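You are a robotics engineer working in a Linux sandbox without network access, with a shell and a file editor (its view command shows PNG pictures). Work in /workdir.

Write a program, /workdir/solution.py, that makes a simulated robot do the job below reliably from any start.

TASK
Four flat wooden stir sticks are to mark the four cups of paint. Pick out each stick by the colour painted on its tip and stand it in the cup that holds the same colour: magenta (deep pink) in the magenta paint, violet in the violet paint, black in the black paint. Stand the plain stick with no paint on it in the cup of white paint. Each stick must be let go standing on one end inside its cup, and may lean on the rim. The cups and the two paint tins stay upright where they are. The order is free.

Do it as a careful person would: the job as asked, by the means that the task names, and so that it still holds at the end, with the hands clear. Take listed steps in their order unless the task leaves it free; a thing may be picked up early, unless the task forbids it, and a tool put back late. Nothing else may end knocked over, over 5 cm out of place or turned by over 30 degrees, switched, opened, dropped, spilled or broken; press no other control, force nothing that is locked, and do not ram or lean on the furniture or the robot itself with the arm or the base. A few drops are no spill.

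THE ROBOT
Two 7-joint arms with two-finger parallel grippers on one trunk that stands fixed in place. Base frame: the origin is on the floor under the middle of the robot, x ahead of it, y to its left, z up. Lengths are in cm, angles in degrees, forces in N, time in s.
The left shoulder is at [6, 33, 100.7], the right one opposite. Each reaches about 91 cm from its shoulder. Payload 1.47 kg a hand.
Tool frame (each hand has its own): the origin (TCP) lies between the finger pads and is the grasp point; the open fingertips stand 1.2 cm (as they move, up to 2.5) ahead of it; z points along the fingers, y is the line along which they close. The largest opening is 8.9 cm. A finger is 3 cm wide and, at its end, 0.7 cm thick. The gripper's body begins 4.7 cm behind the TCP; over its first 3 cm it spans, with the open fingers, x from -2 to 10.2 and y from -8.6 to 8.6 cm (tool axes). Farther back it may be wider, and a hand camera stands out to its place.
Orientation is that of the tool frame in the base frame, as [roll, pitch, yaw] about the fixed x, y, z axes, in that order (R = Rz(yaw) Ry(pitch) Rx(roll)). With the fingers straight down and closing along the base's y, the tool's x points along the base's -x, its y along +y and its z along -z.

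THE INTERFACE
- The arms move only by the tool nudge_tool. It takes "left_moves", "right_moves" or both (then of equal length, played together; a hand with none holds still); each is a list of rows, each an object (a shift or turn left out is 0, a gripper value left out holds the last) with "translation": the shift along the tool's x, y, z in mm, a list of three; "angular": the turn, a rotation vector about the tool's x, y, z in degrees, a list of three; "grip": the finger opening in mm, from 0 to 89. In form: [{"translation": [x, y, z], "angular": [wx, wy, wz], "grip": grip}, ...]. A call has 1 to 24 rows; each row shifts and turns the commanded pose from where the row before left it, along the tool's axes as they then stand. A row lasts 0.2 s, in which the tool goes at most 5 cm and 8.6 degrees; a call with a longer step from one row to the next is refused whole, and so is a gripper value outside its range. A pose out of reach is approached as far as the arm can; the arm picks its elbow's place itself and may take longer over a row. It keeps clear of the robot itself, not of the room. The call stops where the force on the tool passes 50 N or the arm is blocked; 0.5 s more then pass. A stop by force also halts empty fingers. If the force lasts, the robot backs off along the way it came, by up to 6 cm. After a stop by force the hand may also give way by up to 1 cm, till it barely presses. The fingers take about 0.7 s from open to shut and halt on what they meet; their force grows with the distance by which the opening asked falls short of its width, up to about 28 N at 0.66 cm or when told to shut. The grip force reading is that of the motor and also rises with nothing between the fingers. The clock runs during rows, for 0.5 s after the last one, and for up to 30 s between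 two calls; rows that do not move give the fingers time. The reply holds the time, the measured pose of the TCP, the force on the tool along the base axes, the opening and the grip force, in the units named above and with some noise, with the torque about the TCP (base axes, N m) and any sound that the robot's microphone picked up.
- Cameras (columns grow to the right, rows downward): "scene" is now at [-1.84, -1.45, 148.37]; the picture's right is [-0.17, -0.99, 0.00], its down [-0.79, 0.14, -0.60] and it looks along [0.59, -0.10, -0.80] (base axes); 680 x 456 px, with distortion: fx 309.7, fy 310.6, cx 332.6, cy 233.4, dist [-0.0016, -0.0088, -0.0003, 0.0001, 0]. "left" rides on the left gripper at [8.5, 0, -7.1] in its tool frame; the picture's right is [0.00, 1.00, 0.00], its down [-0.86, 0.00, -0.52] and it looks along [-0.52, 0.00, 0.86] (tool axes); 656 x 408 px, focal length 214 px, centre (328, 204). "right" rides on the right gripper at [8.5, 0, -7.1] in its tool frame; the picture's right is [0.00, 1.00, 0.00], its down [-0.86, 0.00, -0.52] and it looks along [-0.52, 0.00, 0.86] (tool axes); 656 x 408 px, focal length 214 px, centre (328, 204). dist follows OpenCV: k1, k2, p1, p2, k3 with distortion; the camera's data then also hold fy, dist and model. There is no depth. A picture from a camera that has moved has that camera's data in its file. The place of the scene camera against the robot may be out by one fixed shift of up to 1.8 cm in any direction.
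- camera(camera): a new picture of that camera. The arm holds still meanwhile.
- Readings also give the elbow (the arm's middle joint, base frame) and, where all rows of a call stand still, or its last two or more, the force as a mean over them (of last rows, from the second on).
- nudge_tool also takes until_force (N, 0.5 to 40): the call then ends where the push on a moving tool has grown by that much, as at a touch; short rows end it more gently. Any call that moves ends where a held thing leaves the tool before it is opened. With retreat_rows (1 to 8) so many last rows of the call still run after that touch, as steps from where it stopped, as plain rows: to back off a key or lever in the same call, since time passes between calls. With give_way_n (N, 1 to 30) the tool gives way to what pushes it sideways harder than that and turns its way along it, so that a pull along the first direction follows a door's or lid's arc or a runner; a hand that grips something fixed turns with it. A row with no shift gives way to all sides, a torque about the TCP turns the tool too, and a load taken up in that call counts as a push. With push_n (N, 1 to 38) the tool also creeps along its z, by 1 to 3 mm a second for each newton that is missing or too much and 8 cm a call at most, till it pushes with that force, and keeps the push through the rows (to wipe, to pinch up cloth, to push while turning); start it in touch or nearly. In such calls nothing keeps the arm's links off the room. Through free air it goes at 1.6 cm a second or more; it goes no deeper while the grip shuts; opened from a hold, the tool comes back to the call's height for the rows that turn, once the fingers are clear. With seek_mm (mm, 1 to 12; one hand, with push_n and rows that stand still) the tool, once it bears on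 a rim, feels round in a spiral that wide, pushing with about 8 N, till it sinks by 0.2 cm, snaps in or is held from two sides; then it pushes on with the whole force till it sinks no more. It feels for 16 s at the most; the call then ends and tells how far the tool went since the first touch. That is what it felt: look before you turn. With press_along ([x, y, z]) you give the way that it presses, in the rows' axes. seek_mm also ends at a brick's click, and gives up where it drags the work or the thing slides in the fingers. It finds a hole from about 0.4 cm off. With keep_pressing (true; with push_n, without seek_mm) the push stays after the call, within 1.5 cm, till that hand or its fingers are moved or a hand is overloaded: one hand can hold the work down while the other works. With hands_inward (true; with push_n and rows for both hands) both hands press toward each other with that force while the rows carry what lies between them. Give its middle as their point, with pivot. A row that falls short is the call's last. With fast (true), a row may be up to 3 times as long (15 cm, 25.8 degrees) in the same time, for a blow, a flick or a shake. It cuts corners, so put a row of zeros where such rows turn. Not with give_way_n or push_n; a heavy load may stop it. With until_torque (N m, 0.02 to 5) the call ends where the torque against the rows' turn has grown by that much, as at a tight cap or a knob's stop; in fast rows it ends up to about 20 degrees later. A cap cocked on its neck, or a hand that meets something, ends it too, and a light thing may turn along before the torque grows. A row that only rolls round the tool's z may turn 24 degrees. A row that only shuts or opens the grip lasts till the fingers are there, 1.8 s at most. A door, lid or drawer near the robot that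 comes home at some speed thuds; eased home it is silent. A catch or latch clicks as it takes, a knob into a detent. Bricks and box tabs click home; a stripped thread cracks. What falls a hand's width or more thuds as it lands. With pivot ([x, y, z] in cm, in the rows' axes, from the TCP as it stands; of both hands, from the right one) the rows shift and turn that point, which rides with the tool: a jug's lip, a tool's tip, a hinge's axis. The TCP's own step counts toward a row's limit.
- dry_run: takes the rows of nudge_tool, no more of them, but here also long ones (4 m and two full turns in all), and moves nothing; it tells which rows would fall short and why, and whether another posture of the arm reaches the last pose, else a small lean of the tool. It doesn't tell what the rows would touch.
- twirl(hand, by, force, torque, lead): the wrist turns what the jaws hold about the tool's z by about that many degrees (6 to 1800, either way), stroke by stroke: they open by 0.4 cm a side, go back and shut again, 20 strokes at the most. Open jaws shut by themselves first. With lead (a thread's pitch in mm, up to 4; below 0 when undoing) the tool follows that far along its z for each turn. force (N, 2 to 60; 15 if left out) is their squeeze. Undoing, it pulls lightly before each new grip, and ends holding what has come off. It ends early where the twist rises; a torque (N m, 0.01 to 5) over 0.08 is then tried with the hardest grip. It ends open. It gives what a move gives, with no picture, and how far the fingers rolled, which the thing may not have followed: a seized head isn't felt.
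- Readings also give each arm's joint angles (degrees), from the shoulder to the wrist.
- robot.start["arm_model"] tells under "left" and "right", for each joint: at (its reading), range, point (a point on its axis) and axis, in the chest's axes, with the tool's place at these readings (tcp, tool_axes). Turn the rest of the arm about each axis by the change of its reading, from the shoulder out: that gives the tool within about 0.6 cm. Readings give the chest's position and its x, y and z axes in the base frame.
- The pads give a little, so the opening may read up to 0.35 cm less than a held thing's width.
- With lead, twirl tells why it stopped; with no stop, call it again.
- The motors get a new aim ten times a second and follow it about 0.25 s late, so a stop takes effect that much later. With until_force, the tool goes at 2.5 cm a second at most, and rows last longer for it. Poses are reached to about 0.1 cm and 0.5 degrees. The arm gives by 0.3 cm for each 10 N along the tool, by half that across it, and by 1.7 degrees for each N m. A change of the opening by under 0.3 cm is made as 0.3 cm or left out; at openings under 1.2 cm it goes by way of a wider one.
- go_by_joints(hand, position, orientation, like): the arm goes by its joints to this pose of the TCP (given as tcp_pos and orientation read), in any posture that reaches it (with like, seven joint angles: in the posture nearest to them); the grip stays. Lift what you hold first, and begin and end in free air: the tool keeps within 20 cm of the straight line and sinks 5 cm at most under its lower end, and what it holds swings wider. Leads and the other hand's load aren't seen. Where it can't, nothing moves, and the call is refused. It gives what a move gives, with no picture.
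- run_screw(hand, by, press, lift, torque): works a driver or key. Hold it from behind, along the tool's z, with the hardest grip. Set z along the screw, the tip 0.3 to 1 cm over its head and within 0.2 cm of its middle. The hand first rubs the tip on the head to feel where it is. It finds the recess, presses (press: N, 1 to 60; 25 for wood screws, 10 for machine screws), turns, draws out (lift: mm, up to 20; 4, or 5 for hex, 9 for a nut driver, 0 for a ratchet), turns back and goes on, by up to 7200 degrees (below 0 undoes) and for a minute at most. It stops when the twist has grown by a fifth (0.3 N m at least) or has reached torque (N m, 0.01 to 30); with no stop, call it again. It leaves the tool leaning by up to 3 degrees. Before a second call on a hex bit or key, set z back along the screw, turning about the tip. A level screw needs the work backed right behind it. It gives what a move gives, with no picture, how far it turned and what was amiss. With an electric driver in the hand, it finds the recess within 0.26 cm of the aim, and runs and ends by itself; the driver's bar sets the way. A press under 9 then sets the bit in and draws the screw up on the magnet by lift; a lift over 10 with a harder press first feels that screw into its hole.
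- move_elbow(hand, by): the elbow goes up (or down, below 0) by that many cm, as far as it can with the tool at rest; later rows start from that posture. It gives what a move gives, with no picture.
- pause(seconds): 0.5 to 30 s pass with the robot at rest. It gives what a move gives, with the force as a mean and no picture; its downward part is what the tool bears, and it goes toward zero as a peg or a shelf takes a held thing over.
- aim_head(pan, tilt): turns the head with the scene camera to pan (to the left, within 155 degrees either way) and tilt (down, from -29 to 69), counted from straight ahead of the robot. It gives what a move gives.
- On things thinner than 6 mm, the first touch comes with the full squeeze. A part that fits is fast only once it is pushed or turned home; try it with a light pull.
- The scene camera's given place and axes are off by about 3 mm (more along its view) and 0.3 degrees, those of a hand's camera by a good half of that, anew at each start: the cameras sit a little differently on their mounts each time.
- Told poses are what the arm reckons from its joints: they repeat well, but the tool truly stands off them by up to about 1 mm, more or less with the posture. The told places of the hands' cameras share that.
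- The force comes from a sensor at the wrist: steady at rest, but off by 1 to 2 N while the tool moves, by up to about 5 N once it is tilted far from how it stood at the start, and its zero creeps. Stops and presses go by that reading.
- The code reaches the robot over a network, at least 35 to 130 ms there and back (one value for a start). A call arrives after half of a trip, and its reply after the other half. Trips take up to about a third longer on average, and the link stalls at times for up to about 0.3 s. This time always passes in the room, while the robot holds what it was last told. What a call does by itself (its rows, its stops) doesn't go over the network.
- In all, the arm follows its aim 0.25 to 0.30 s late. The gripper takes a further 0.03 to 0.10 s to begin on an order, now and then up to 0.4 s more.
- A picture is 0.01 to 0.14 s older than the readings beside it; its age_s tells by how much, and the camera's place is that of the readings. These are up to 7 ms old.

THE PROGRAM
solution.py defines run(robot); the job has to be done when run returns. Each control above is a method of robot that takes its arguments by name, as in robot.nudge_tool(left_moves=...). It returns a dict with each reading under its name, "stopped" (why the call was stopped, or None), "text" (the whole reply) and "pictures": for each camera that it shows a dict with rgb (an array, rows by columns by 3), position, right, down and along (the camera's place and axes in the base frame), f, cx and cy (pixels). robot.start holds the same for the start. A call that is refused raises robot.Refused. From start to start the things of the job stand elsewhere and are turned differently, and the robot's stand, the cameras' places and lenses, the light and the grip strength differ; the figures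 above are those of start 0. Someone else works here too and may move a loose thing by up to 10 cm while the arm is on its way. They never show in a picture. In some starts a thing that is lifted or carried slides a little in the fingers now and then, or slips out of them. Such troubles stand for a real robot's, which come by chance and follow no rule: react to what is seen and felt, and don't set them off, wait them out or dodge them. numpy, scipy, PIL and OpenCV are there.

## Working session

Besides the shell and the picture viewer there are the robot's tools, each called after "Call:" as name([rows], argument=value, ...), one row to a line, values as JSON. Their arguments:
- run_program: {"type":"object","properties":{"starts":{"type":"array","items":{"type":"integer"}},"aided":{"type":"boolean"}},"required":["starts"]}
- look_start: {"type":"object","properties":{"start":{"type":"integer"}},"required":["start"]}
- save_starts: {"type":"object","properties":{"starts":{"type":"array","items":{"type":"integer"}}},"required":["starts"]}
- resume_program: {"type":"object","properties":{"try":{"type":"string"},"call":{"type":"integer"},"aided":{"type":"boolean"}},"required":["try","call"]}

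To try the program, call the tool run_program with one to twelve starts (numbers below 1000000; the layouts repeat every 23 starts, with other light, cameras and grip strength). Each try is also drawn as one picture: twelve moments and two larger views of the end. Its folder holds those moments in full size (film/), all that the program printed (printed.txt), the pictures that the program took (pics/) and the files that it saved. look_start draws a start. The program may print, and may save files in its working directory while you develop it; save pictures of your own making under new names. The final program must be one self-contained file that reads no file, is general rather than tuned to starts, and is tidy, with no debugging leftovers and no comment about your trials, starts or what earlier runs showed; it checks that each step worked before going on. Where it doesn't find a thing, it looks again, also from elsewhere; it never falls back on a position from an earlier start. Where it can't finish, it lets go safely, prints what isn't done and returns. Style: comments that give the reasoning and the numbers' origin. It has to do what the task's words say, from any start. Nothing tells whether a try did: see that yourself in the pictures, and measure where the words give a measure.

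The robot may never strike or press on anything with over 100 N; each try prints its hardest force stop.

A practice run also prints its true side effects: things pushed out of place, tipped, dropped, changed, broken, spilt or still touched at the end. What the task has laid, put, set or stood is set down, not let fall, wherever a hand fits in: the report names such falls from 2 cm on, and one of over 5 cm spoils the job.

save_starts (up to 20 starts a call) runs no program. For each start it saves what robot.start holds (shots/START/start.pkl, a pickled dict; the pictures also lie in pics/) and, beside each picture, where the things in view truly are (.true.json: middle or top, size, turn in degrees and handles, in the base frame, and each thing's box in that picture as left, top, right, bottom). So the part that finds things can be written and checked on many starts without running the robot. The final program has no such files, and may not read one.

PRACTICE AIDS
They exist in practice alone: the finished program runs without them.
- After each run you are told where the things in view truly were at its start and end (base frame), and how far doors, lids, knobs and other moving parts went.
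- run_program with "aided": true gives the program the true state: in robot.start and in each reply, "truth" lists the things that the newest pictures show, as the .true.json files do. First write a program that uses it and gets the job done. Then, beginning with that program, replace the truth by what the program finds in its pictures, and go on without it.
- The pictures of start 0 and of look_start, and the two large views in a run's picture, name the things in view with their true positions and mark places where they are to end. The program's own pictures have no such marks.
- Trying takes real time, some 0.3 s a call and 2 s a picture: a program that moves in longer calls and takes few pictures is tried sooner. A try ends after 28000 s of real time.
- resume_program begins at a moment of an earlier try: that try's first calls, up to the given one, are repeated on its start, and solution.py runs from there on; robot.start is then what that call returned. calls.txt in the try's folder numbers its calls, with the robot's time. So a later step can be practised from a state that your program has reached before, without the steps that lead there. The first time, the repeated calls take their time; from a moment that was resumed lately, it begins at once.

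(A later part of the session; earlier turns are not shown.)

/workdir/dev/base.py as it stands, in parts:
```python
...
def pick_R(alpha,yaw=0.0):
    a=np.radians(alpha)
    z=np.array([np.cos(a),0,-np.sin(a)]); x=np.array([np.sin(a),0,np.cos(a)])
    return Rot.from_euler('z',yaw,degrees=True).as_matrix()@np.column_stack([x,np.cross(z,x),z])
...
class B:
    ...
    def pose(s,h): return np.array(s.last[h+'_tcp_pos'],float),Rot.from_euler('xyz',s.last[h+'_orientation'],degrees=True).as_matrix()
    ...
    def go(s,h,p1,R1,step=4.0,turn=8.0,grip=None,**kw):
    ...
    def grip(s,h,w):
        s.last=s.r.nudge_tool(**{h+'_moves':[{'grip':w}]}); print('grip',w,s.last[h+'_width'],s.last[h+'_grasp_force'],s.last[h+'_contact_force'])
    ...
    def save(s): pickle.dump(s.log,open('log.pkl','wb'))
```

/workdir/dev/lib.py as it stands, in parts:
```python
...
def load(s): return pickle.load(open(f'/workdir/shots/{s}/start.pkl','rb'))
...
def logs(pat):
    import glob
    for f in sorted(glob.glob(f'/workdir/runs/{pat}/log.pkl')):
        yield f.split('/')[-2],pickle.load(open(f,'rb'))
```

Call:
run_program(starts=[7,8,9,10], aided=true)

```text
start 7: the program ran to its end; ended at 127 s after 88 calls; force stops 0; side effects: stick was dropped, not set down; picture: runs/007_start7/film.png
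truly, at the start (base frame, cm): magenta-tipped stir stick middle [51.7, 23.4, 87.9], turned 0.0 degrees; cup of magenta paint middle [41.0, 8.5, 79.6], turned -64.0 degrees; violet-tipped stir stick middle [49.7, -48.6, 87.9], turned 0.0 degrees; cup of violet paint middle [46.3, -25.3, 79.6], turned -177.0 degrees; black-tipped stir stick middle [52.0, 19.4, 87.9], turned 0.0 degrees; cup of black paint middle [44.5, -5.2, 79.6], turned 66.0 degrees; spare stir stick middle [50.0, -52.6, 87.9], turned 0.0 degrees; cup of white paint middle [49.9, -35.7, 79.6], turned -98.0 degrees; primer tin middle [52.0, 21.9, 81.9], turned -90.0 degrees; wood stain tin middle [50.0, -50.1, 81.9], turned -90.0 degrees
truly, at the end (base frame, cm): magenta-tipped stir stick middle [43.4, 8.9, 82.4], turned -170.0 degrees; cup of magenta paint middle [41.0, 8.5, 79.6], turned -64.0 degrees; violet-tipped stir stick middle [56.6, -48.6, 76.1], turned 122.0 degrees; cup of violet paint middle [46.3, -25.3, 79.6], turned -177.0 degrees; black-tipped stir stick middle [50.9, 8.8, 76.1], turned -18.0 degrees; cup of black paint middle [44.5, -5.2, 79.6], turned 66.0 degrees; spare stir stick middle [60.6, -34.9, 78.6], turned -133.0 degrees; cup of white paint middle [49.9, -35.7, 79.6], turned -98.0 degrees; primer tin middle [52.0, 21.9, 81.9], turned -90.0 degrees; wood stain tin middle [50.0, -50.1, 81.9], turned -90.0 degrees; new canvas middle [71.5, -32.0, 78.0], turned -87.0 degrees
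truly, parts that move: paint tray turns from 0 (shut) to 360 (open) degrees: 0 at the start, 0 to 0 on the way, 0 at the end; dial turns from 0 (shut) to 355 (open) degrees: 0 at the start, 0 to 0 on the way, 0 at the end

start 8: the program ran to its end; ended at 130 s after 98 calls; force stops 0; side effects: stick was dropped, not set down; stick was dropped, not set down; picture: runs/007_start8/film.png
truly, at the start (base frame, cm): magenta-tipped stir stick middle [56.7, 26.9, 87.9], turned 0.0 degrees; cup of magenta paint middle [44.2, 13.8, 79.6], turned -136.0 degrees; violet-tipped stir stick middle [54.7, -45.1, 87.9], turned 0.0 degrees; cup of violet paint middle [45.9, -17.1, 79.6], turned 109.0 degrees; black-tipped stir stick middle [57.0, 22.9, 87.9], turned 0.0 degrees; cup of black paint middle [46.6, 0.4, 79.6], turned 143.0 degrees; spare stir stick middle [55.0, -49.1, 87.9], turned 0.0 degrees; cup of white paint middle [46.3, -34.8, 79.6], turned 101.0 degrees; wood stain tin middle [55.0, -46.6, 81.9], turned -90.0 degrees
truly, at the end (base frame, cm): magenta-tipped stir stick middle [48.7, 20.6, 76.1], turned -62.0 degrees; cup of magenta paint middle [44.2, 13.8, 79.6], turned -136.0 degrees; violet-tipped stir stick middle [55.2, -21.3, 76.1], turned -92.0 degrees; cup of violet paint middle [45.9, -17.1, 79.6], turned 109.0 degrees; black-tipped stir stick middle [54.4, 15.4, 76.1], turned -67.0 degrees; cup of black paint middle [46.6, 0.4, 79.6], turned 143.0 degrees; spare stir stick middle [55.1, -49.5, 87.9], turned -39.0 degrees; cup of white paint middle [46.3, -34.8, 79.6], turned 101.0 degrees; primer tin middle [57.0, 25.4, 81.9], turned -90.0 degrees; wood stain tin middle [55.0, -46.6, 81.9], turned -90.0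 degrees; spirit level middle [68.5, -51.0, 78.6], turned -90.0 degrees
truly, parts that move: dial turns from 0 (shut) to 355 (open) degrees: 0 at the start, 0 to 0 on the way, 0 at the end; medium pump slides from 0 (shut) to 13 (open) mm: -0 at the start, -0 to -0 on the way, -0 at the end

start 9: the program ran to its end; ended at 152 s after 108 calls; force stops 1, the hardest at 50 N; side effects: stick was dropped, not set down; stick was dropped, not set down; picture: runs/007_start9/film.png
truly, at the start (base frame, cm): magenta-tipped stir stick middle [61.7, 22.6, 87.9], turned 0.0 degrees; cup of magenta paint middle [54.6, 6.0, 79.6], turned 4.0 degrees; violet-tipped stir stick middle [59.7, -49.4, 87.9], turned 0.0 degrees; cup of violet paint middle [49.2, -21.0, 79.6], turned -34.0 degrees; black-tipped stir stick middle [62.0, 18.6, 87.9], turned 0.0 degrees; cup of black paint middle [56.7, -5.2, 79.6], turned -162.0 degrees; spare stir stick middle [60.0, -53.4, 87.9], turned 0.0 degrees; cup of white paint middle [49.8, -39.5, 79.6], turned 77.0 degrees; wood stain tin middle [60.0, -50.9, 81.9], turned -90.0 degrees; primer tin middle [62.0, 21.1, 81.9], turned -90.0 degrees; spirit level middle [73.5, -61.0, 78.6], turned -90.0 degrees
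truly, at the end (base frame, cm): magenta-tipped stir stick middle [57.0, 6.6, 82.3], turned -168.0 degrees; cup of magenta paint middle [54.6, 6.0, 79.6], turned 4.0 degrees; violet-tipped stir stick middle [56.5, -27.0, 76.1], turned -110.0 degrees; cup of violet paint middle [49.2, -21.0, 79.6], turned -34.0 degrees; black-tipped stir stick middle [62.5, -0.9, 76.1], turned -107.0 degrees; cup of black paint middle [56.7, -5.2, 79.6], turned -162.0 degrees; spare stir stick middle [60.0, -54.1, 87.9], turned -41.0 degrees; cup of white paint middle [49.8, -39.5, 79.6], turned 77.0 degrees; primer tin middle [62.0, 21.1, 81.9], turned -90.0 degrees; wood stain tin middle [60.0, -50.9, 81.9], turned -90.0 degrees
truly, parts that move: paint tray turns from 0 (shut) to 360 (open) degrees: 0 at the start, 0 to 0 on the way, 0 at the end; dial turns from 0 (shut) to 355 (open) degrees: 0 at the start, 0 to 0 on the way, 0 at the end

start 10: the program ran to its end; ended at 158 s after 108 calls; force stops 0; side effects: stick was dropped, not set down; picture: runs/007_start10/film.png
truly, at the start (base frame, cm): magenta-tipped stir stick middle [61.7, 26.4, 87.9], turned 0.0 degrees; cup of magenta paint middle [58.9, 7.2, 79.6], turned 16.0 degrees; violet-tipped stir stick middle [59.7, -45.6, 87.9], turned 0.0 degrees; cup of violet paint middle [57.4, -15.3, 79.6], turned -97.0 degrees; black-tipped stir stick middle [62.0, 22.4, 87.9], turned 0.0 degrees; cup of black paint middle [51.7, -6.3, 79.6], turned -179.0 degrees; spare stir stick middle [60.0, -49.6, 87.9], turned 0.0 degrees; cup of white paint middle [48.4, -28.3, 79.6], turned -80.0 degrees; wood stain tin middle [60.0, -47.1, 81.9], turned -90.0 degrees
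truly, at the end (base frame, cm): magenta-tipped stir stick middle [62.5, 23.6, 87.9], turned -12.0 degrees; cup of magenta paint middle [58.9, 7.2, 79.6], turned 16.0 degrees; violet-tipped stir stick middle [63.2, -22.8, 76.1], turned -134.0 degrees; cup of violet paint middle [57.4, -15.3, 79.6], turned -97.0 degrees; black-tipped stir stick middle [54.6, -5.6, 83.1], turned -168.0 degrees; cup of black paint middle [51.7, -6.3, 79.6], turned -179.0 degrees; spare stir stick middle [59.2, -47.1, 87.9], turned -42.0 degrees; cup of white paint middle [48.4, -28.3, 79.6], turned -80.0 degrees; wood stain tin middle [60.0, -47.1, 81.9], turned -90.0 degrees; primer tin middle [62.0, 24.9, 81.9], turned -90.0 degrees
truly, parts that move: paint tray turns from 0 (shut) to 360 (open) degrees: 0 at the start, 0 to 0 on the way, 0 at the end; dial turns from 0 (shut) to 355 (open) degrees: 0 at the start, 0 to 0 on the way, 0 at the end
```

```bash
cd /workdir; for s in 7 8 9 10; do echo == $s; grep -E "^@|STOP.*(50|block|held)" runs/007_start$s/printed.txt | cut -c1-130; done
```

```text
== 7
@dropped at 4 black- [51.0, 9.2, 76.1] yaw -18.0 tilt 180 z [76.0, 76.2] cup [44.5 -5.2 79.6]
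@touch [-0.03  0.01  0.08] [0.1, 0.1, 0.1]
@pinch 0.0 [0.1, 0.6, 3.0]
STOP stopped in row 3 (left hand): the held thing left the tool; the commanded pose is now the measured one
@lift 0.0 black- [50.9, 8.8, 76.1] yaw -18.0 tilt 180 z [76.0, 76.2]
@dropped at 23 magent [43.4, 8.9, 82.4] yaw -170.0 tilt 52 z [76.4, 88.3] cup [41.   8.5 79.6]
@dropped at 12 violet [56.6, -48.6, 76.1] yaw 122.0 tilt 0 z [76.0, 76.2] cup [ 46.3 -25.3  79.6]
@crowded
@dropped at 20 spare  [60.6, -34.9, 78.6] yaw -133.0 tilt 155 z [75.8, 81.3] cup [ 49.9 -35.7  79.6]
== 8
@dropped at 6 black- [54.4, 15.4, 76.1] yaw -67.0 tilt 180 z [76.0, 76.2] cup [46.6  0.4 79.6]
@crowded
@dropped at 9 magent [48.7, 20.6, 76.1] yaw -62.0 tilt 180 z [76.0, 76.2] cup [44.2 13.8 79.6]
@crowded
@dropped at 24 violet [54.9, -21.3, 76.1] yaw -92.0 tilt 0 z [76.0, 76.2] cup [ 45.9 -17.1  79.6]
@touch [0.01 0.03 0.01] [-0.2, -0.2, 0.5]
@pinch 0.0 [-0.3, -0.4, 2.9]
STOP stopped in row 3 (right hand): the held thing left the tool; the commanded pose is now the measured one
@lift 0.0 violet [55.2, -21.3, 76.1] yaw -92.0 tilt 0 z [76.0, 76.2]
@dropped at 6 spare  [54.8, -49.7, 87.9] yaw -39.0 tilt 0 z [87.8, 88.0] cup [ 46.3 -34.8  79.6]
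@touch [-0.05 -0.03 -0.01] [-0.1, 0.0, 0.6]
@pinch 0.0 [-1.1, -0.2, 3.3]
STOP stopped in row 4 (right hand): the held thing left the tool; the commanded pose is now the measured one
@lift 0.0 spare  [55.1, -49.5, 87.9] yaw -39.0 tilt 0 z [87.8, 88.0]
== 9
@dropped at 1 black- [62.7, -0.9, 76.1] yaw -107.0 tilt 180 z [76.0, 76.2] cup [56.7 -5.2 79.6]
@touch [ 0.02 -0.01  0.11] [0.2, -0.1, 0.4]
@pinch 0.0 [0.4, -0.1, 1.5]
STOP stopped in row 3 (left hand): the held thing left the tool; the commanded pose is now the measured one
@lift 0.0 black- [62.5, -0.9, 76.1] yaw -107.0 tilt 180 z [76.0, 76.2]
@dropped at 25 magent [57.0, 6.6, 82.3] yaw -168.0 tilt 52 z [76.4, 88.3] cup [54.6  6.  79.6]
@dropped at 14 violet [56.5, -27.0, 76.1] yaw -110.0 tilt 0 z [76.0, 76.2] cup [ 49.2 -21.   79.6]
@touch [ 0.05 -0.06  0.43] [-0.8, -0.1, 0.2]
@pinch 0.0 [-1.0, 0.1, 0.2]
@lift 0.0 violet [56.5, -27.0, 76.1] yaw -110.0 tilt 0 z [76.0, 76.2]
@dropped at 6 spare  [59.7, -54.3, 87.9] yaw -41.0 tilt 0 z [87.8, 88.0] cup [ 49.8 -39.5  79.6]
@touch [ 0.02 -0.02  0.02] [-0.1, -0.1, 0.3]
@pinch 0.0 [-1.4, -0.3, 3.6]
STOP stopped in row 3 (right hand): the held thing left the tool; the commanded pose is now the measured one
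@lift 0.0 spare  [60.0, -54.1, 87.9] yaw -41.0 tilt 0 z [87.8, 88.0]
== 10
@dropped at 23 black- [54.6, -5.6, 83.1] yaw -168.0 tilt 44 z [77.8, 88.4] cup [51.7 -6.3 79.6]
@dropped at 2 magent [62.4, 23.3, 87.9] yaw -12.0 tilt 0 z [87.8, 88.0] cup [58.9  7.2 79.6]
@touch [-0.03 -0.05  0.03] [0.0, -0.1, 0.2]
@pinch 0.0 [-0.5, -0.5, 3.1]
STOP stopped in row 3 (left hand): the held thing left the tool; the commanded pose is now the measured one
@lift 0.0 magent [62.5, 23.6, 87.9] yaw -12.0 tilt 0 z [87.8, 88.0]
@dropped at 26 violet [63.2, -22.8, 76.1] yaw -134.0 tilt 180 z [76.0, 76.2] cup [ 57.4 -15.3  79.6]
@touch [ 0.09 -0.08  0.48] [-0.2, -0.5, 0.9]
@pinch 0.0 [-0.1, -0.1, 0.3]
@lift 0.0 violet [63.2, -22.8, 76.1] yaw -134.0 tilt 180 z [76.0, 76.2]
@dropped at 7 spare  [58.6, -47.7, 87.9] yaw -41.0 tilt 0 z [87.8, 88.0] cup [ 48.4 -28.3  79.6]
@touch [ 0.01  0.11 -0.09] [-0.1, -0.2, 0.9]
@pinch 0.0 [-1.0, -0.3, 3.6]
STOP stopped in row 3 (right hand): the held thing left the tool; the commanded pose is now the measured one
@lift 0.0 spare  [59.2, -47.1, 87.9] yaw -42.0 tilt 0 z [87.8, 88.0]
```

```bash
cd /workdir; cat > dev/exp4.py <<'E'
LIKE={'left':[10,-30,-5,135,-5,60,5],'right':[10,-30,-5,135,-5,60,5]}
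def eul(R): return Rot.from_matrix(R).as_euler('xyz',degrees=True).tolist()
def run(robot):
    b=B(robot)
    T={}
    def cam(h,tag):
        b.cam(h,tag)
        for x in b.last.get('truth') or []: T[x['name']]=x
    def sh(n): t=T[n]; return f"{t['centre']} yaw {t['yaw']} tilt {t['tilt']} z {t['foot_top_z']}"
    for x in robot.start['truth']: T[x['name']]=x
    def home(h,p,R): b.last=robot.go_by_joints(hand=h,position=list(map(float,p)),orientation=eul(R),like=LIKE[h])
    RS=pick_R(68)
    home('left',[47,30,112],RS); home('right',[47,-40,112],RS)
    h='left'; name='black-tipped stir stick'
    cam(h,'x')
    R=pick_R(50); c=np.array(T[name]['centre']); p=c-[5.7,0,0.1]-R@np.array([1.5,0,2.5])
    b.go(h,p+[2,0,8],R,grip=33); b.go(h,p+[0,0,2],R,step=2.5); b.go(h,p,R,step=0.4,until_force=3); b.grip(h,0); b.go(h,p+[0,0,5],R,step=1)
    R2=pick_R(40); tip=R.T@(c+[7.5,0,0]-p); q=np.array([c[0]+5,c[1]+20,76.3])-R2@tip
    b.go(h,[q[0],q[1],93],R); b.go(h,q,R2,step=2,until_force=5); b.grip(h,33); b.go(h,q+[0,0,12],R2); cam(h,'x'); print('@on table',sh(name))
    for al,pre,mode in TESTS:
        t=T[name]; c=np.array(t['centre']); yaw=(t['yaw']+90)%180-90
        R=pick_R(al,yaw); low=np.array([-1.5 if al<90 else 0,0,2.47]); pt=np.array([c[0],c[1],76.0])-R@low
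        b.go(h,pt+[0,0,3],R,grip=26); b.go(h,pt+[0,0,0.5],R,step=1); b.go(h,pt-[0,0,0.6],R,step=0.05,until_force=3.0)
        p,_=b.pose(h); z0=p[2]-pt[2]
        if mode=='push':
            b.last=robot.nudge_tool(left_moves=[{},{},{}],push_n=pre); f0=b.last[h+'_contact_force'][2]
            b.last=robot.nudge_tool(left_moves=[{'grip':0},{},{}],push_n=pre)
        else:
            b.go(h,p-[0,0,0.03*pre],R,step=0.1); f0=b.last[h+'_contact_force'][2]
            b.grip(h,0 if mode=='shut' else 15)
        w=b.last[h+'_width']; f1=b.last[h+'_contact_force'][2]
        b.go(h,p+[0,0,2],R,step=0.4); cam(h,'x')
        print('@',al,pre,mode,'touch %.2f'%z0,'F',f0,f1,'w',w,b.last[h+'_width'],sh(name))
        b.go(h,p+[0,0,0.15],R,step=0.5); b.grip(h,30); b.go(h,p+[0,0,4],R); cam(h,'x')
    b.save(); print('\n'*3000)
TESTS=[(90,5,'shut'),(90,10,'shut'),(90,20,'shut'),(90,10,'part'),(90,10,'push'),(90,20,'push'),(80,3,'shut'),(80,10,'shut'),(65,3,'shut'),(65,10,'shut'),(50,3,'shut'),(50,10,'shut'),(50,20,'shut')]
E
cat dev/base.py dev/exp4.py > solution.py
```

```text
(no output)
```

Call:
run_program(starts=[1], aided=true)

```text
start 1: the program ran to its end; ended at 195 s after 156 calls; force stops 1, the hardest at 60 N; side effects: none; picture: runs/008_start1/film.png
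truly, at the start (base frame, cm): magenta-tipped stir stick middle [56.7, 35.0, 87.9], turned 0.0 degrees; cup of magenta paint middle [46.5, 16.9, 79.6], turned -41.0 degrees; violet-tipped stir stick middle [54.7, -37.0, 87.9], turned 0.0 degrees; cup of violet paint middle [45.8, -13.2, 79.6], turned 55.0 degrees; black-tipped stir stick middle [57.0, 31.0, 87.9], turned 0.0 degrees; cup of black paint middle [48.8, 2.0, 79.6], turned 167.0 degrees; spare stir stick middle [55.0, -41.0, 87.9], turned 0.0 degrees; cup of white paint middle [53.9, -25.6, 79.6], turned -148.0 degrees; wood stain tin middle [55.0, -38.5, 81.9], turned -90.0 degrees; primer tin middle [57.0, 33.5, 81.9], turned -90.0 degrees; new canvas middle [76.5, -22.0, 78.0], turned -87.0 degrees
truly, at the end (base frame, cm): magenta-tipped stir stick middle [56.7, 35.0, 87.9], turned 0.0 degrees; cup of magenta paint middle [46.5, 16.9, 79.6], turned -41.0 degrees; violet-tipped stir stick middle [54.7, -37.0, 87.9], turned 0.0 degrees; cup of violet paint middle [45.8, -13.2, 79.6], turned 55.0 degrees; black-tipped stir stick middle [54.6, 53.9, 76.1], turned -2.0 degrees; cup of black paint middle [48.8, 2.0, 79.6], turned 167.0 degrees; spare stir stick middle [55.0, -41.0, 87.9], turned 0.0 degrees; cup of white paint middle [53.9, -25.6, 79.6], turned -148.0 degrees; primer tin middle [57.0, 33.5, 81.9], turned -90.0 degrees; paint scale tare button middle [71.4, 75.5, 77.9], slid to -0.0 (shut 0.0, open 0.2); wood stain tin middle [55.0, -38.5, 81.9], turned -90.0 degrees; paint scale middle [80.0, 81.0, 76.9], turned -90.0 degrees; spirit level middle [68.5, -51.0, 78.6], turned -90.0 degrees; paint tray middle [92.5, 35.0, 81.1], turned to 0.0 degrees (shut 0.0, open 360.0)
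truly, parts that move: paint tray turns from 0 (shut) to 360 (open) degrees: 0 at the start, 0 to 0 on the way, 0 at the end; paint scale tare button slides from 0 (shut) to 2 (open) mm: -0 at the start, -0 to -0 on the way, -0 at the end
```

```bash
cd /workdir; grep -E "^@|STOP.*(50|block|held)" runs/008_start1/printed.txt | cut -c1-150
```

```text
@on table [54.7, 51.2, 76.1] yaw -2.0 tilt 0 z [76.0, 76.2]
STOP stopped in row 4 (left hand): the held thing left the tool; the commanded pose is now the measured one
@ 90 5 shut touch 0.04 F 2.5 4.3 w 0.0 0.0 [54.8, 51.6, 76.1] yaw -2.0 tilt 0 z [76.0, 76.2]
STOP stopped in row 4 (left hand): the held thing left the tool; the commanded pose is now the measured one
@ 90 10 shut touch 0.03 F 6.1 6.8 w 0.0 0.0 [54.7, 51.7, 76.1] yaw -1.0 tilt 0 z [76.0, 76.2]
STOP stopped in row 5 (left hand): the held thing left the tool; the commanded pose is now the measured one
@ 90 20 shut touch 0.04 F 12.4 14.2 w 0.0 0.0 [54.6, 52.2, 76.1] yaw -1.0 tilt 0 z [76.0, 76.2]
@ 90 10 part touch 0.04 F 6.3 1.6 w 1.49 1.49 [54.6, 52.7, 76.1] yaw -1.0 tilt 0 z [76.0, 76.2]
STOP stopped in row 4 (left hand): the held thing left the tool; the commanded pose is now the measured one
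@ 90 10 push touch 0.03 F 12.2 9.2 w 0.19 0.0 [54.6, 53.0, 76.1] yaw -1.0 tilt 0 z [76.0, 76.2]
STOP stopped in row 3 (left hand): the held thing left the tool; the commanded pose is now the measured one
@ 90 20 push touch 0.05 F 20.8 2.3 w 0.0 0.0 [54.7, 53.4, 76.1] yaw -3.0 tilt 0 z [76.0, 76.2]
@ 80 3 shut touch 0.02 F 1.2 2.0 w 1.81 1.81 [54.6, 53.5, 78.0] yaw -3.0 tilt 1 z [77.8, 78.2]
@ 80 10 shut touch 0.05 F 5.6 4.8 w 1.81 1.81 [54.6, 53.6, 77.8] yaw -2.0 tilt 1 z [77.7, 77.9]
@ 65 3 shut touch 0.04 F 0.5 1.4 w 1.81 1.81 [54.7, 53.5, 77.9] yaw -3.0 tilt 0 z [77.8, 78.1]
@ 65 10 shut touch 0.03 F 5.6 4.5 w 1.81 1.81 [54.6, 53.8, 77.7] yaw -2.0 tilt 0 z [77.6, 77.8]
@ 50 3 shut touch 0.02 F 0.3 1.7 w 1.81 1.81 [54.7, 53.8, 77.9] yaw -2.0 tilt 0 z [77.8, 78.1]
@ 50 10 shut touch 0.04 F 4.6 4.5 w 1.81 1.81 [54.7, 53.9, 77.7] yaw -2.0 tilt 0 z [77.6, 77.9]
@ 50 20 shut touch 0.02 F 10.6 9.4 w 1.81 1.81 [54.5, 53.9, 77.5] yaw -2.0 tilt 0 z [77.4, 77.6]
```

```bash
cd /workdir; ls dev runs; grep -n -i -E "force stop|50 N|passed" runs/008_start1/printed.txt | cut -c1-200 | head; python3 - <<'E'
import pickle,cv2,numpy as np
L=pickle.load(open('/workdir/runs/008_start1/log.pkl','rb'))
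idx=[2,14,18,22,26]
ims=[np.ascontiguousarray(L[i]['pic']['rgb'][:,178:478,::-1]) for i in idx]
cv2.imwrite('/workdir/dev/m1.png',np.hstack(ims))
E
```

```text
dev:
base.py
exp1.py
exp2.py
exp3.py
exp4.py
lib.py
m1.png
m2.png
mont.py
show.py

runs:
002_start1
003_start2
004_start2
005_start25
006_start0
006_start1
006_start3
006_start4
006_start5
006_start6
007_start10
007_start7
007_start8
007_start9
008_start1
```

View /workdir/dev/m1.png

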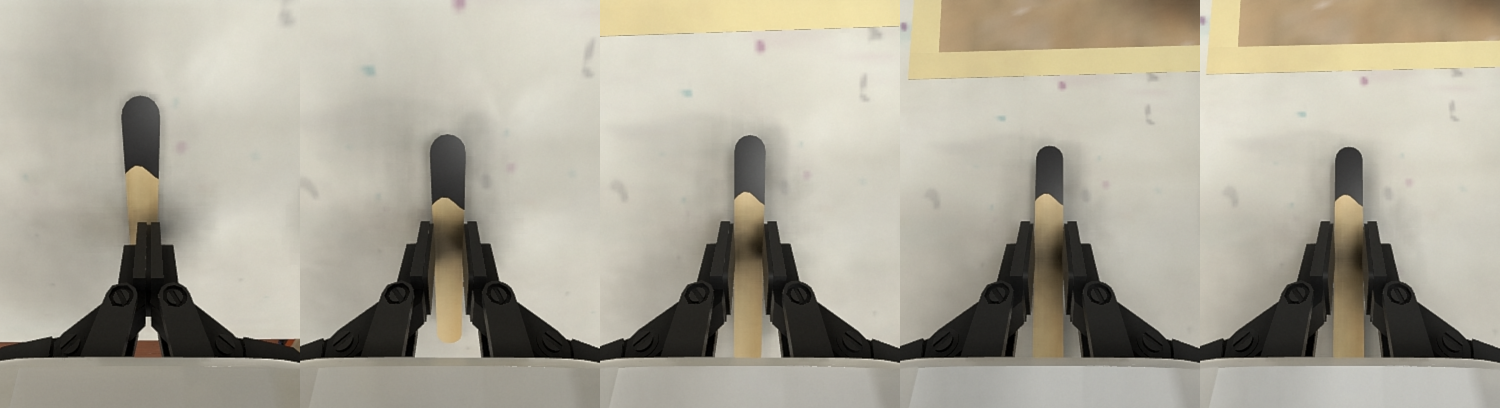

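```bash
cd /workdir; mkdir -p src; cat > src/a_head.py <<'E'
"""Stand four stir sticks in the cups of paint that match their tips.

A stick is pinched by its edges near one end, with the fingers slanted
against it.  Tipping the hand then points the stick down at the slant in
which it rests in a cup, so it is set on the cup's floor and let go there.
Everything is measured with the hand cameras, and again just before each touch.

Lengths are in cm, angles in degrees, forces in N, all in the base frame.
"""
from dataclasses import dataclass

import cv2
import numpy as np
from scipy.optimize import least_squares
from scipy.spatial.transform import Rotation

# Sizes of the things, as listed with them or measured on them.
STICK_LENGTH, STICK_WIDTH, STICK_THICKNESS = 15.0, 1.8, 0.2
TIN_RADIUS, TIN_HEIGHT = 5.4, 11.8
CUP_HEIGHT, CUP_RIM_RADIUS, CUP_FOOT_RADIUS = 7.1, 3.5, 2.5
CUP_FLOOR = 0.4                     # inner floor above the table
COLOURS = ("magenta", "violet", "black", "white")   # "white" is also the plain stick

# The gripper, in tool axes (from the robot's description).
FINGER_TIP = 2.47                   # nearly shut fingers end this far ahead of the TCP
FINGER_HALF = 1.5                   # half a finger's width
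FULLY_OPEN = 8.9
UP = np.array([0.0, 0.0, 1.0])


def unit(v):
    v = np.asarray(v, float)
    return v / np.linalg.norm(v, axis=-1, keepdims=True)


def heading(angle):
    return np.array([np.cos(np.radians(angle)), np.sin(np.radians(angle)), 0.0])


def bearing(v):
    return float(np.degrees(np.arctan2(v[1], v[0])))


def wrap(angle):
    return (angle + 180.0) % 360.0 - 180.0


def gripper_boxes(opening):
    """Boxes (low corner, high corner) round the hand, in tool axes."""
    # The fingers swing on 5.5 cm links, so the tips draw back as they open.
    tip = FINGER_TIP - 5.5 + np.sqrt(5.5 ** 2 - (opening / 2 - 0.9) ** 2)
    boxes = [((-2.0, -5.0, -8.0), (2.0, 5.0, -4.7)),        # palm
             ((-3.8, -5.0, -20.0), (3.8, 5.0, -8.0)),       # body
             ((2.0, -2.3, -11.0), (10.2, 2.3, -4.7)),       # camera
             ((-9.0, -9.0, -31.0), (9.0, 9.0, -20.0))]      # wrist, whichever way it is bent
    # A finger thickens in steps from its 0.7 cm tip to its linkage.
    for thickness, front, back in ((0.75, 0.0, 1.6), (1.4, 1.6, 3.6), (2.6, 3.6, 5.0), (4.1, 5.0, 11.0)):
        for side in (-1, 1):
            inner, outer = side * opening / 2, side * (opening / 2 + thickness)
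            boxes.append(((-FINGER_HALF, min(inner, outer), tip - back),
                          (FINGER_HALF, max(inner, outer), tip - front)))
    return np.array(boxes)


def box_points(box, spacing):
    """Points that fill a box at about that spacing, corners included."""
    ticks = [np.linspace(lo, hi, int(np.ceil((hi - lo) / spacing)) + 1) for lo, hi in zip(*box)]
    return np.stack(np.meshgrid(*ticks), -1).reshape(-1, 3)


E
cat > src/b_view.py <<'E'
# ---------------------------------------------------------------- pictures

# Colours are kept as (brightness, red - green, yellow - blue).  Wood differs from the
# table in hue far more than in brightness, so the two hue parts count 2.5-fold.
HUE_GAIN = 2.5
OPPONENT = np.array([[1 / 3, 1 / 3, 1 / 3], [HUE_GAIN, -HUE_GAIN, 0],
                     [HUE_GAIN / 2, HUE_GAIN / 2, -HUE_GAIN]], np.float32)


class View:
    """A hand camera's picture, scaled so that the pale table top reads (1, 0, 0)."""

    def __init__(self, picture, tcp, rotation, opening):
        self.origin = np.array(picture["position"], float)
        self.axes = np.array([picture["right"], picture["down"], picture["along"]], float)
        self.focal = float(picture["f"])
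        self.centre = np.array([picture["cx"], picture["cy"]], float) - 0.5   # OpenCV's pixel middles
        self.tcp, self.rotation = tcp, rotation
        rgb = picture["rgb"].astype(np.float32)

        # The hand's own fingers and palm hide the lower middle of the picture.
        free = np.ones(rgb.shape[:2], np.float32)
        boxes = gripper_boxes(opening)
        for box in (boxes[0], *boxes[4:]):
            corners = box_points(box, 99.0)
            corners[:, 2] = np.maximum(corners[:, 2], -6.5)     # the rest is behind the lens
            pixels = self.project(tcp + corners @ rotation.T)
            cv2.fillConvexPoly(free, cv2.convexHull(np.round(pixels).astype(np.int32)), 0.0)
        free = cv2.erode(free, np.ones((5, 5)), borderValue=0)

        # The table is the largest pale, colourless thing in any of these views.
        pixels = rgb[::3, ::3][free[::3, ::3] > 0]
        brightness = pixels.mean(1)
        pale = (np.ptp(pixels, axis=1) < 0.25 * pixels.max(1)) & (brightness >= np.percentile(brightness, 60))
        white = np.median(pixels[pale] if pale.any() else pixels, axis=0)
        self.image = np.dstack([cv2.GaussianBlur((rgb / white) @ OPPONENT.T, (0, 0), 0.6), free])

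    def project(self, points):
        local = (points - self.origin) @ self.axes.T
        return self.centre + self.focal * local[..., :2] / np.maximum(local[..., 2:], 0.5)

    def at_pixels(self, pixels):
        """Colours at these pixels, and whether the view is free there."""
        flat = np.clip(pixels, -9, 9999).reshape(-1, 2).astype(np.float32)
        padded = np.concatenate([flat, np.zeros((-len(flat) % 1024, 2), np.float32)])
        values = cv2.remap(self.image, padded.reshape(-1, 1024, 2), None, cv2.INTER_LINEAR)
        values = values.reshape(-1, 4)[:len(flat)].reshape(*pixels.shape[:-1], 4)
        return values[..., :3], values[..., 3] > 0.99

    def at(self, points):
        return self.at_pixels(self.project(points))


def plane_grid(low, high, z, cell):
    """Points of a level plane; rows run along x and columns along y."""
    x, y = np.meshgrid(np.arange(low[0], high[0], cell), np.arange(low[1], high[1], cell), indexing="ij")
    return np.dstack([x, y, np.full_like(x, z)])


def peaks(score, radius, least):
    """Indices of the local maxima of a map that reach `least`, best first."""
    score = score.astype(np.float32)
    tops = np.argwhere((score >= cv2.dilate(score, np.ones((2 * radius + 1,) * 2))) & (score >= least))
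    return sorted(map(tuple, tops), key=lambda index: -score[index])


def edge_field(view, grid, cell):
    """Edge directions on a plane, as doubled angles: length 1 on the crest of a clear edge.

    Faint edges (clear plastic, white paint on a pale table) count almost as much as strong
    ones, and glare that turns a dark surface bright doesn't change them.
    """
    colour, free = view.at(grid)
    pixel = np.linalg.norm(grid[..., 2].mean() - view.origin[2]) / view.focal / cell    # in cells
    colour = cv2.GaussianBlur(colour * np.float32([1, 0.4, 0.4]), (0, 0), max(0.5, 0.6 * pixel))
    dx, dy = np.gradient(colour, axis=(0, 1))
    xx, yy, xy = (dx * dx).sum(2), (dy * dy).sum(2), (dx * dy).sum(2)
    strength = np.sqrt(xx + yy) + 1e-6
    reach = 2 * int(round(max(1.0, 1.5 * pixel))) + 1
    grain = 0.015 / max(pixel, 0.7)     # slope that camera grain alone gives
    crest = strength / cv2.dilate(strength, np.ones((reach, reach)))
    free = cv2.erode(free.astype(np.float32), np.ones((reach, reach)))
    weight = free * crest ** 2 / (strength + grain) / strength
    return weight * (xx - yy), weight * 2 * xy, free


def ring_score(views, low, high, z, radius, cell):
    """For each place on a plane, how much of a circle round it shows as an edge (0 to 1)."""
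    pad = int(np.ceil(radius / cell)) + 2
    grid = plane_grid(np.asarray(low[:2]) - pad * cell, np.asarray(high[:2]) + pad * cell, z, cell)
    dx, dy = np.mgrid[-pad:pad + 1, -pad:pad + 1]
    ring = np.maximum(0, 1 - np.abs(np.hypot(dx, dy) - radius / cell) / max(1.0, 0.12 / cell))
    ring = (ring / ring.sum()).astype(np.float32)
    angle = 2 * np.arctan2(dy, dx).astype(np.float32)
    cos, sin, free = (sum(parts) for parts in zip(*(edge_field(view, grid, cell) for view in views)))
    found = cv2.filter2D(cos, -1, ring * np.cos(angle)) + cv2.filter2D(sin, -1, ring * np.sin(angle))
    # What no view shows counts as missing, but a view that is blocked doesn't spoil the others.
    seen = np.maximum(cv2.filter2D(free, -1, ring), min(len(views), 2) * 0.75)
    return (found / seen)[pad:-pad, pad:-pad], grid[pad:-pad, pad:-pad]


E
cat >> dev/lib.py <<'E'
def build(*parts):
    import glob,types,sys
    src=''.join(open(f).read() for f in sorted(glob.glob('/workdir/src/*.py')) if not parts or f.split('/')[-1][0] in parts)
    open('/workdir/dev/built.py','w').write(src)
    m=types.ModuleType('sol'); sys.modules['sol']=m; exec(compile(src,'/workdir/dev/built.py','exec'),m.__dict__); return m
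def mkview(S,l):
    h=l['cam']; r=l['read']
    return S.View(l['pic'],np.array(r[h+'_tcp_pos']),Rot.from_euler('xyz',r[h+'_orientation'],degrees=True).as_matrix(),r[h+'_width'])
def tr(ls):
    T={}
    for l in ls:
        for t in l['truth'] or []: T[t['name']]=t
    return T
E
python3 - <<'E'
import sys; sys.path.insert(0,'dev')
from lib import *
np.set_printoptions(precision=2,suppress=True,linewidth=200)
S=build()
rs=np.arange(2.0,4.01,0.1); zs=np.arange(75.5,84.1,0.25); acc={}; acct={}; offs=[]
rt=np.arange(3.5,5.8,0.1); zt=np.arange(86.5,88.6,0.25)
for name,L in logs('006*'):
    V=[mkview(S,l) for l in L[:4]]; T=tr(L[:4])
    for c in S.COLOURS:
        X=np.array(T[f'cup of {c} paint']['centre'])
        M=np.array([[S.ring_score(V,X,X+0.05,z,r,0.15)[0][0,0] for r in rs] for z in zs]); acc[c]=acc.get(c,0)+M/6
    for c in ('primer tin','wood stain tin'):
        if c in T:
            X=np.array(T[c]['centre']); VV=V[0::2] if c[0]=='p' else V[1::2]
            acct.setdefault(c,[]).append(np.array([[S.ring_score(VV,X,X+0.05,z,r,0.15)[0][0,0] for r in rt] for z in zt]))
for c,M in acc.items():
    print(c,[(zs[i],round(rs[j],1),round(float(M[i,j]),2)) for i,j in S.peaks(M,1,0.15)].__repr__().replace('np.float64',''))
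for c,M in acct.items():
    M=np.mean(M,0); print(c,[(zt[i],round(rt[j],1),round(float(M[i,j]),2)) for i,j in S.peaks(M,1,0.15)].__repr__().replace('np.float64','')); print(M[5])
L=pickle.load(open('runs/006_start1/log.pkl','rb')); ims=[]
for i in (0,5,7):
    v=mkview(S,L[i]); im=L[i]['pic']['rgb'][:,:,::-1].copy(); im[v.image[...,3]==0,2]=160; ims.append(im)
cv2.imwrite('dev/m1.png',np.hstack(ims))
E
```

```text
magenta [((79.0), (2.6), 0.4), ((83.25), (3.6), 0.34), ((76.5), (3.7), 0.26), ((75.75), (3.5), 0.25)]
violet [((78.5), (2.9), 0.33), ((77.0), (2.8), 0.3), ((83.0), (3.5), 0.29), ((76.75), (3.8), 0.26)]
black [((79.75), (2.6), 0.32), ((79.0), (2.8), 0.32), ((83.0), (3.5), 0.3), ((76.75), (2.7), 0.26), ((75.75), (3.5), 0.24), ((76.25), (3.7), 0.24), ((77.5), (4.0), 0.21)]
white [((81.25), (3.1), 0.38), ((83.25), (3.4), 0.23), ((77.25), (4.0), 0.21), ((79.25), (3.7), 0.17)]
primer tin [((87.75), (5.4), 0.19), ((88.5), (4.8), 0.17), ((88.25), (3.6), 0.17), ((87.75), (3.7), 0.16), ((86.5), (5.3), 0.16), ((87.0), (5.1), 0.15)]
[0.12 0.16 0.16 0.15 0.13 0.11 0.09 0.1  0.11 0.11 0.1  0.11 0.12 0.13 0.13 0.12 0.13 0.15 0.19 0.19 0.16 0.09 0.04]
wood stain tin [((86.5), (3.9), 0.18), ((87.5), (4.8), 0.17), ((87.0), (4.9), 0.17), ((88.0), (3.8), 0.17), ((86.75), (4.2), 0.16), ((86.5), (4.4), 0.16), ((87.5), (4.0), 0.16)]
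[0.1  0.14 0.16 0.16 0.14 0.14 0.14 0.14 0.13 0.13 0.15 0.16 0.16 0.16 0.15 0.14 0.12 0.12 0.11 0.1  0.08 0.05 0.03]
```

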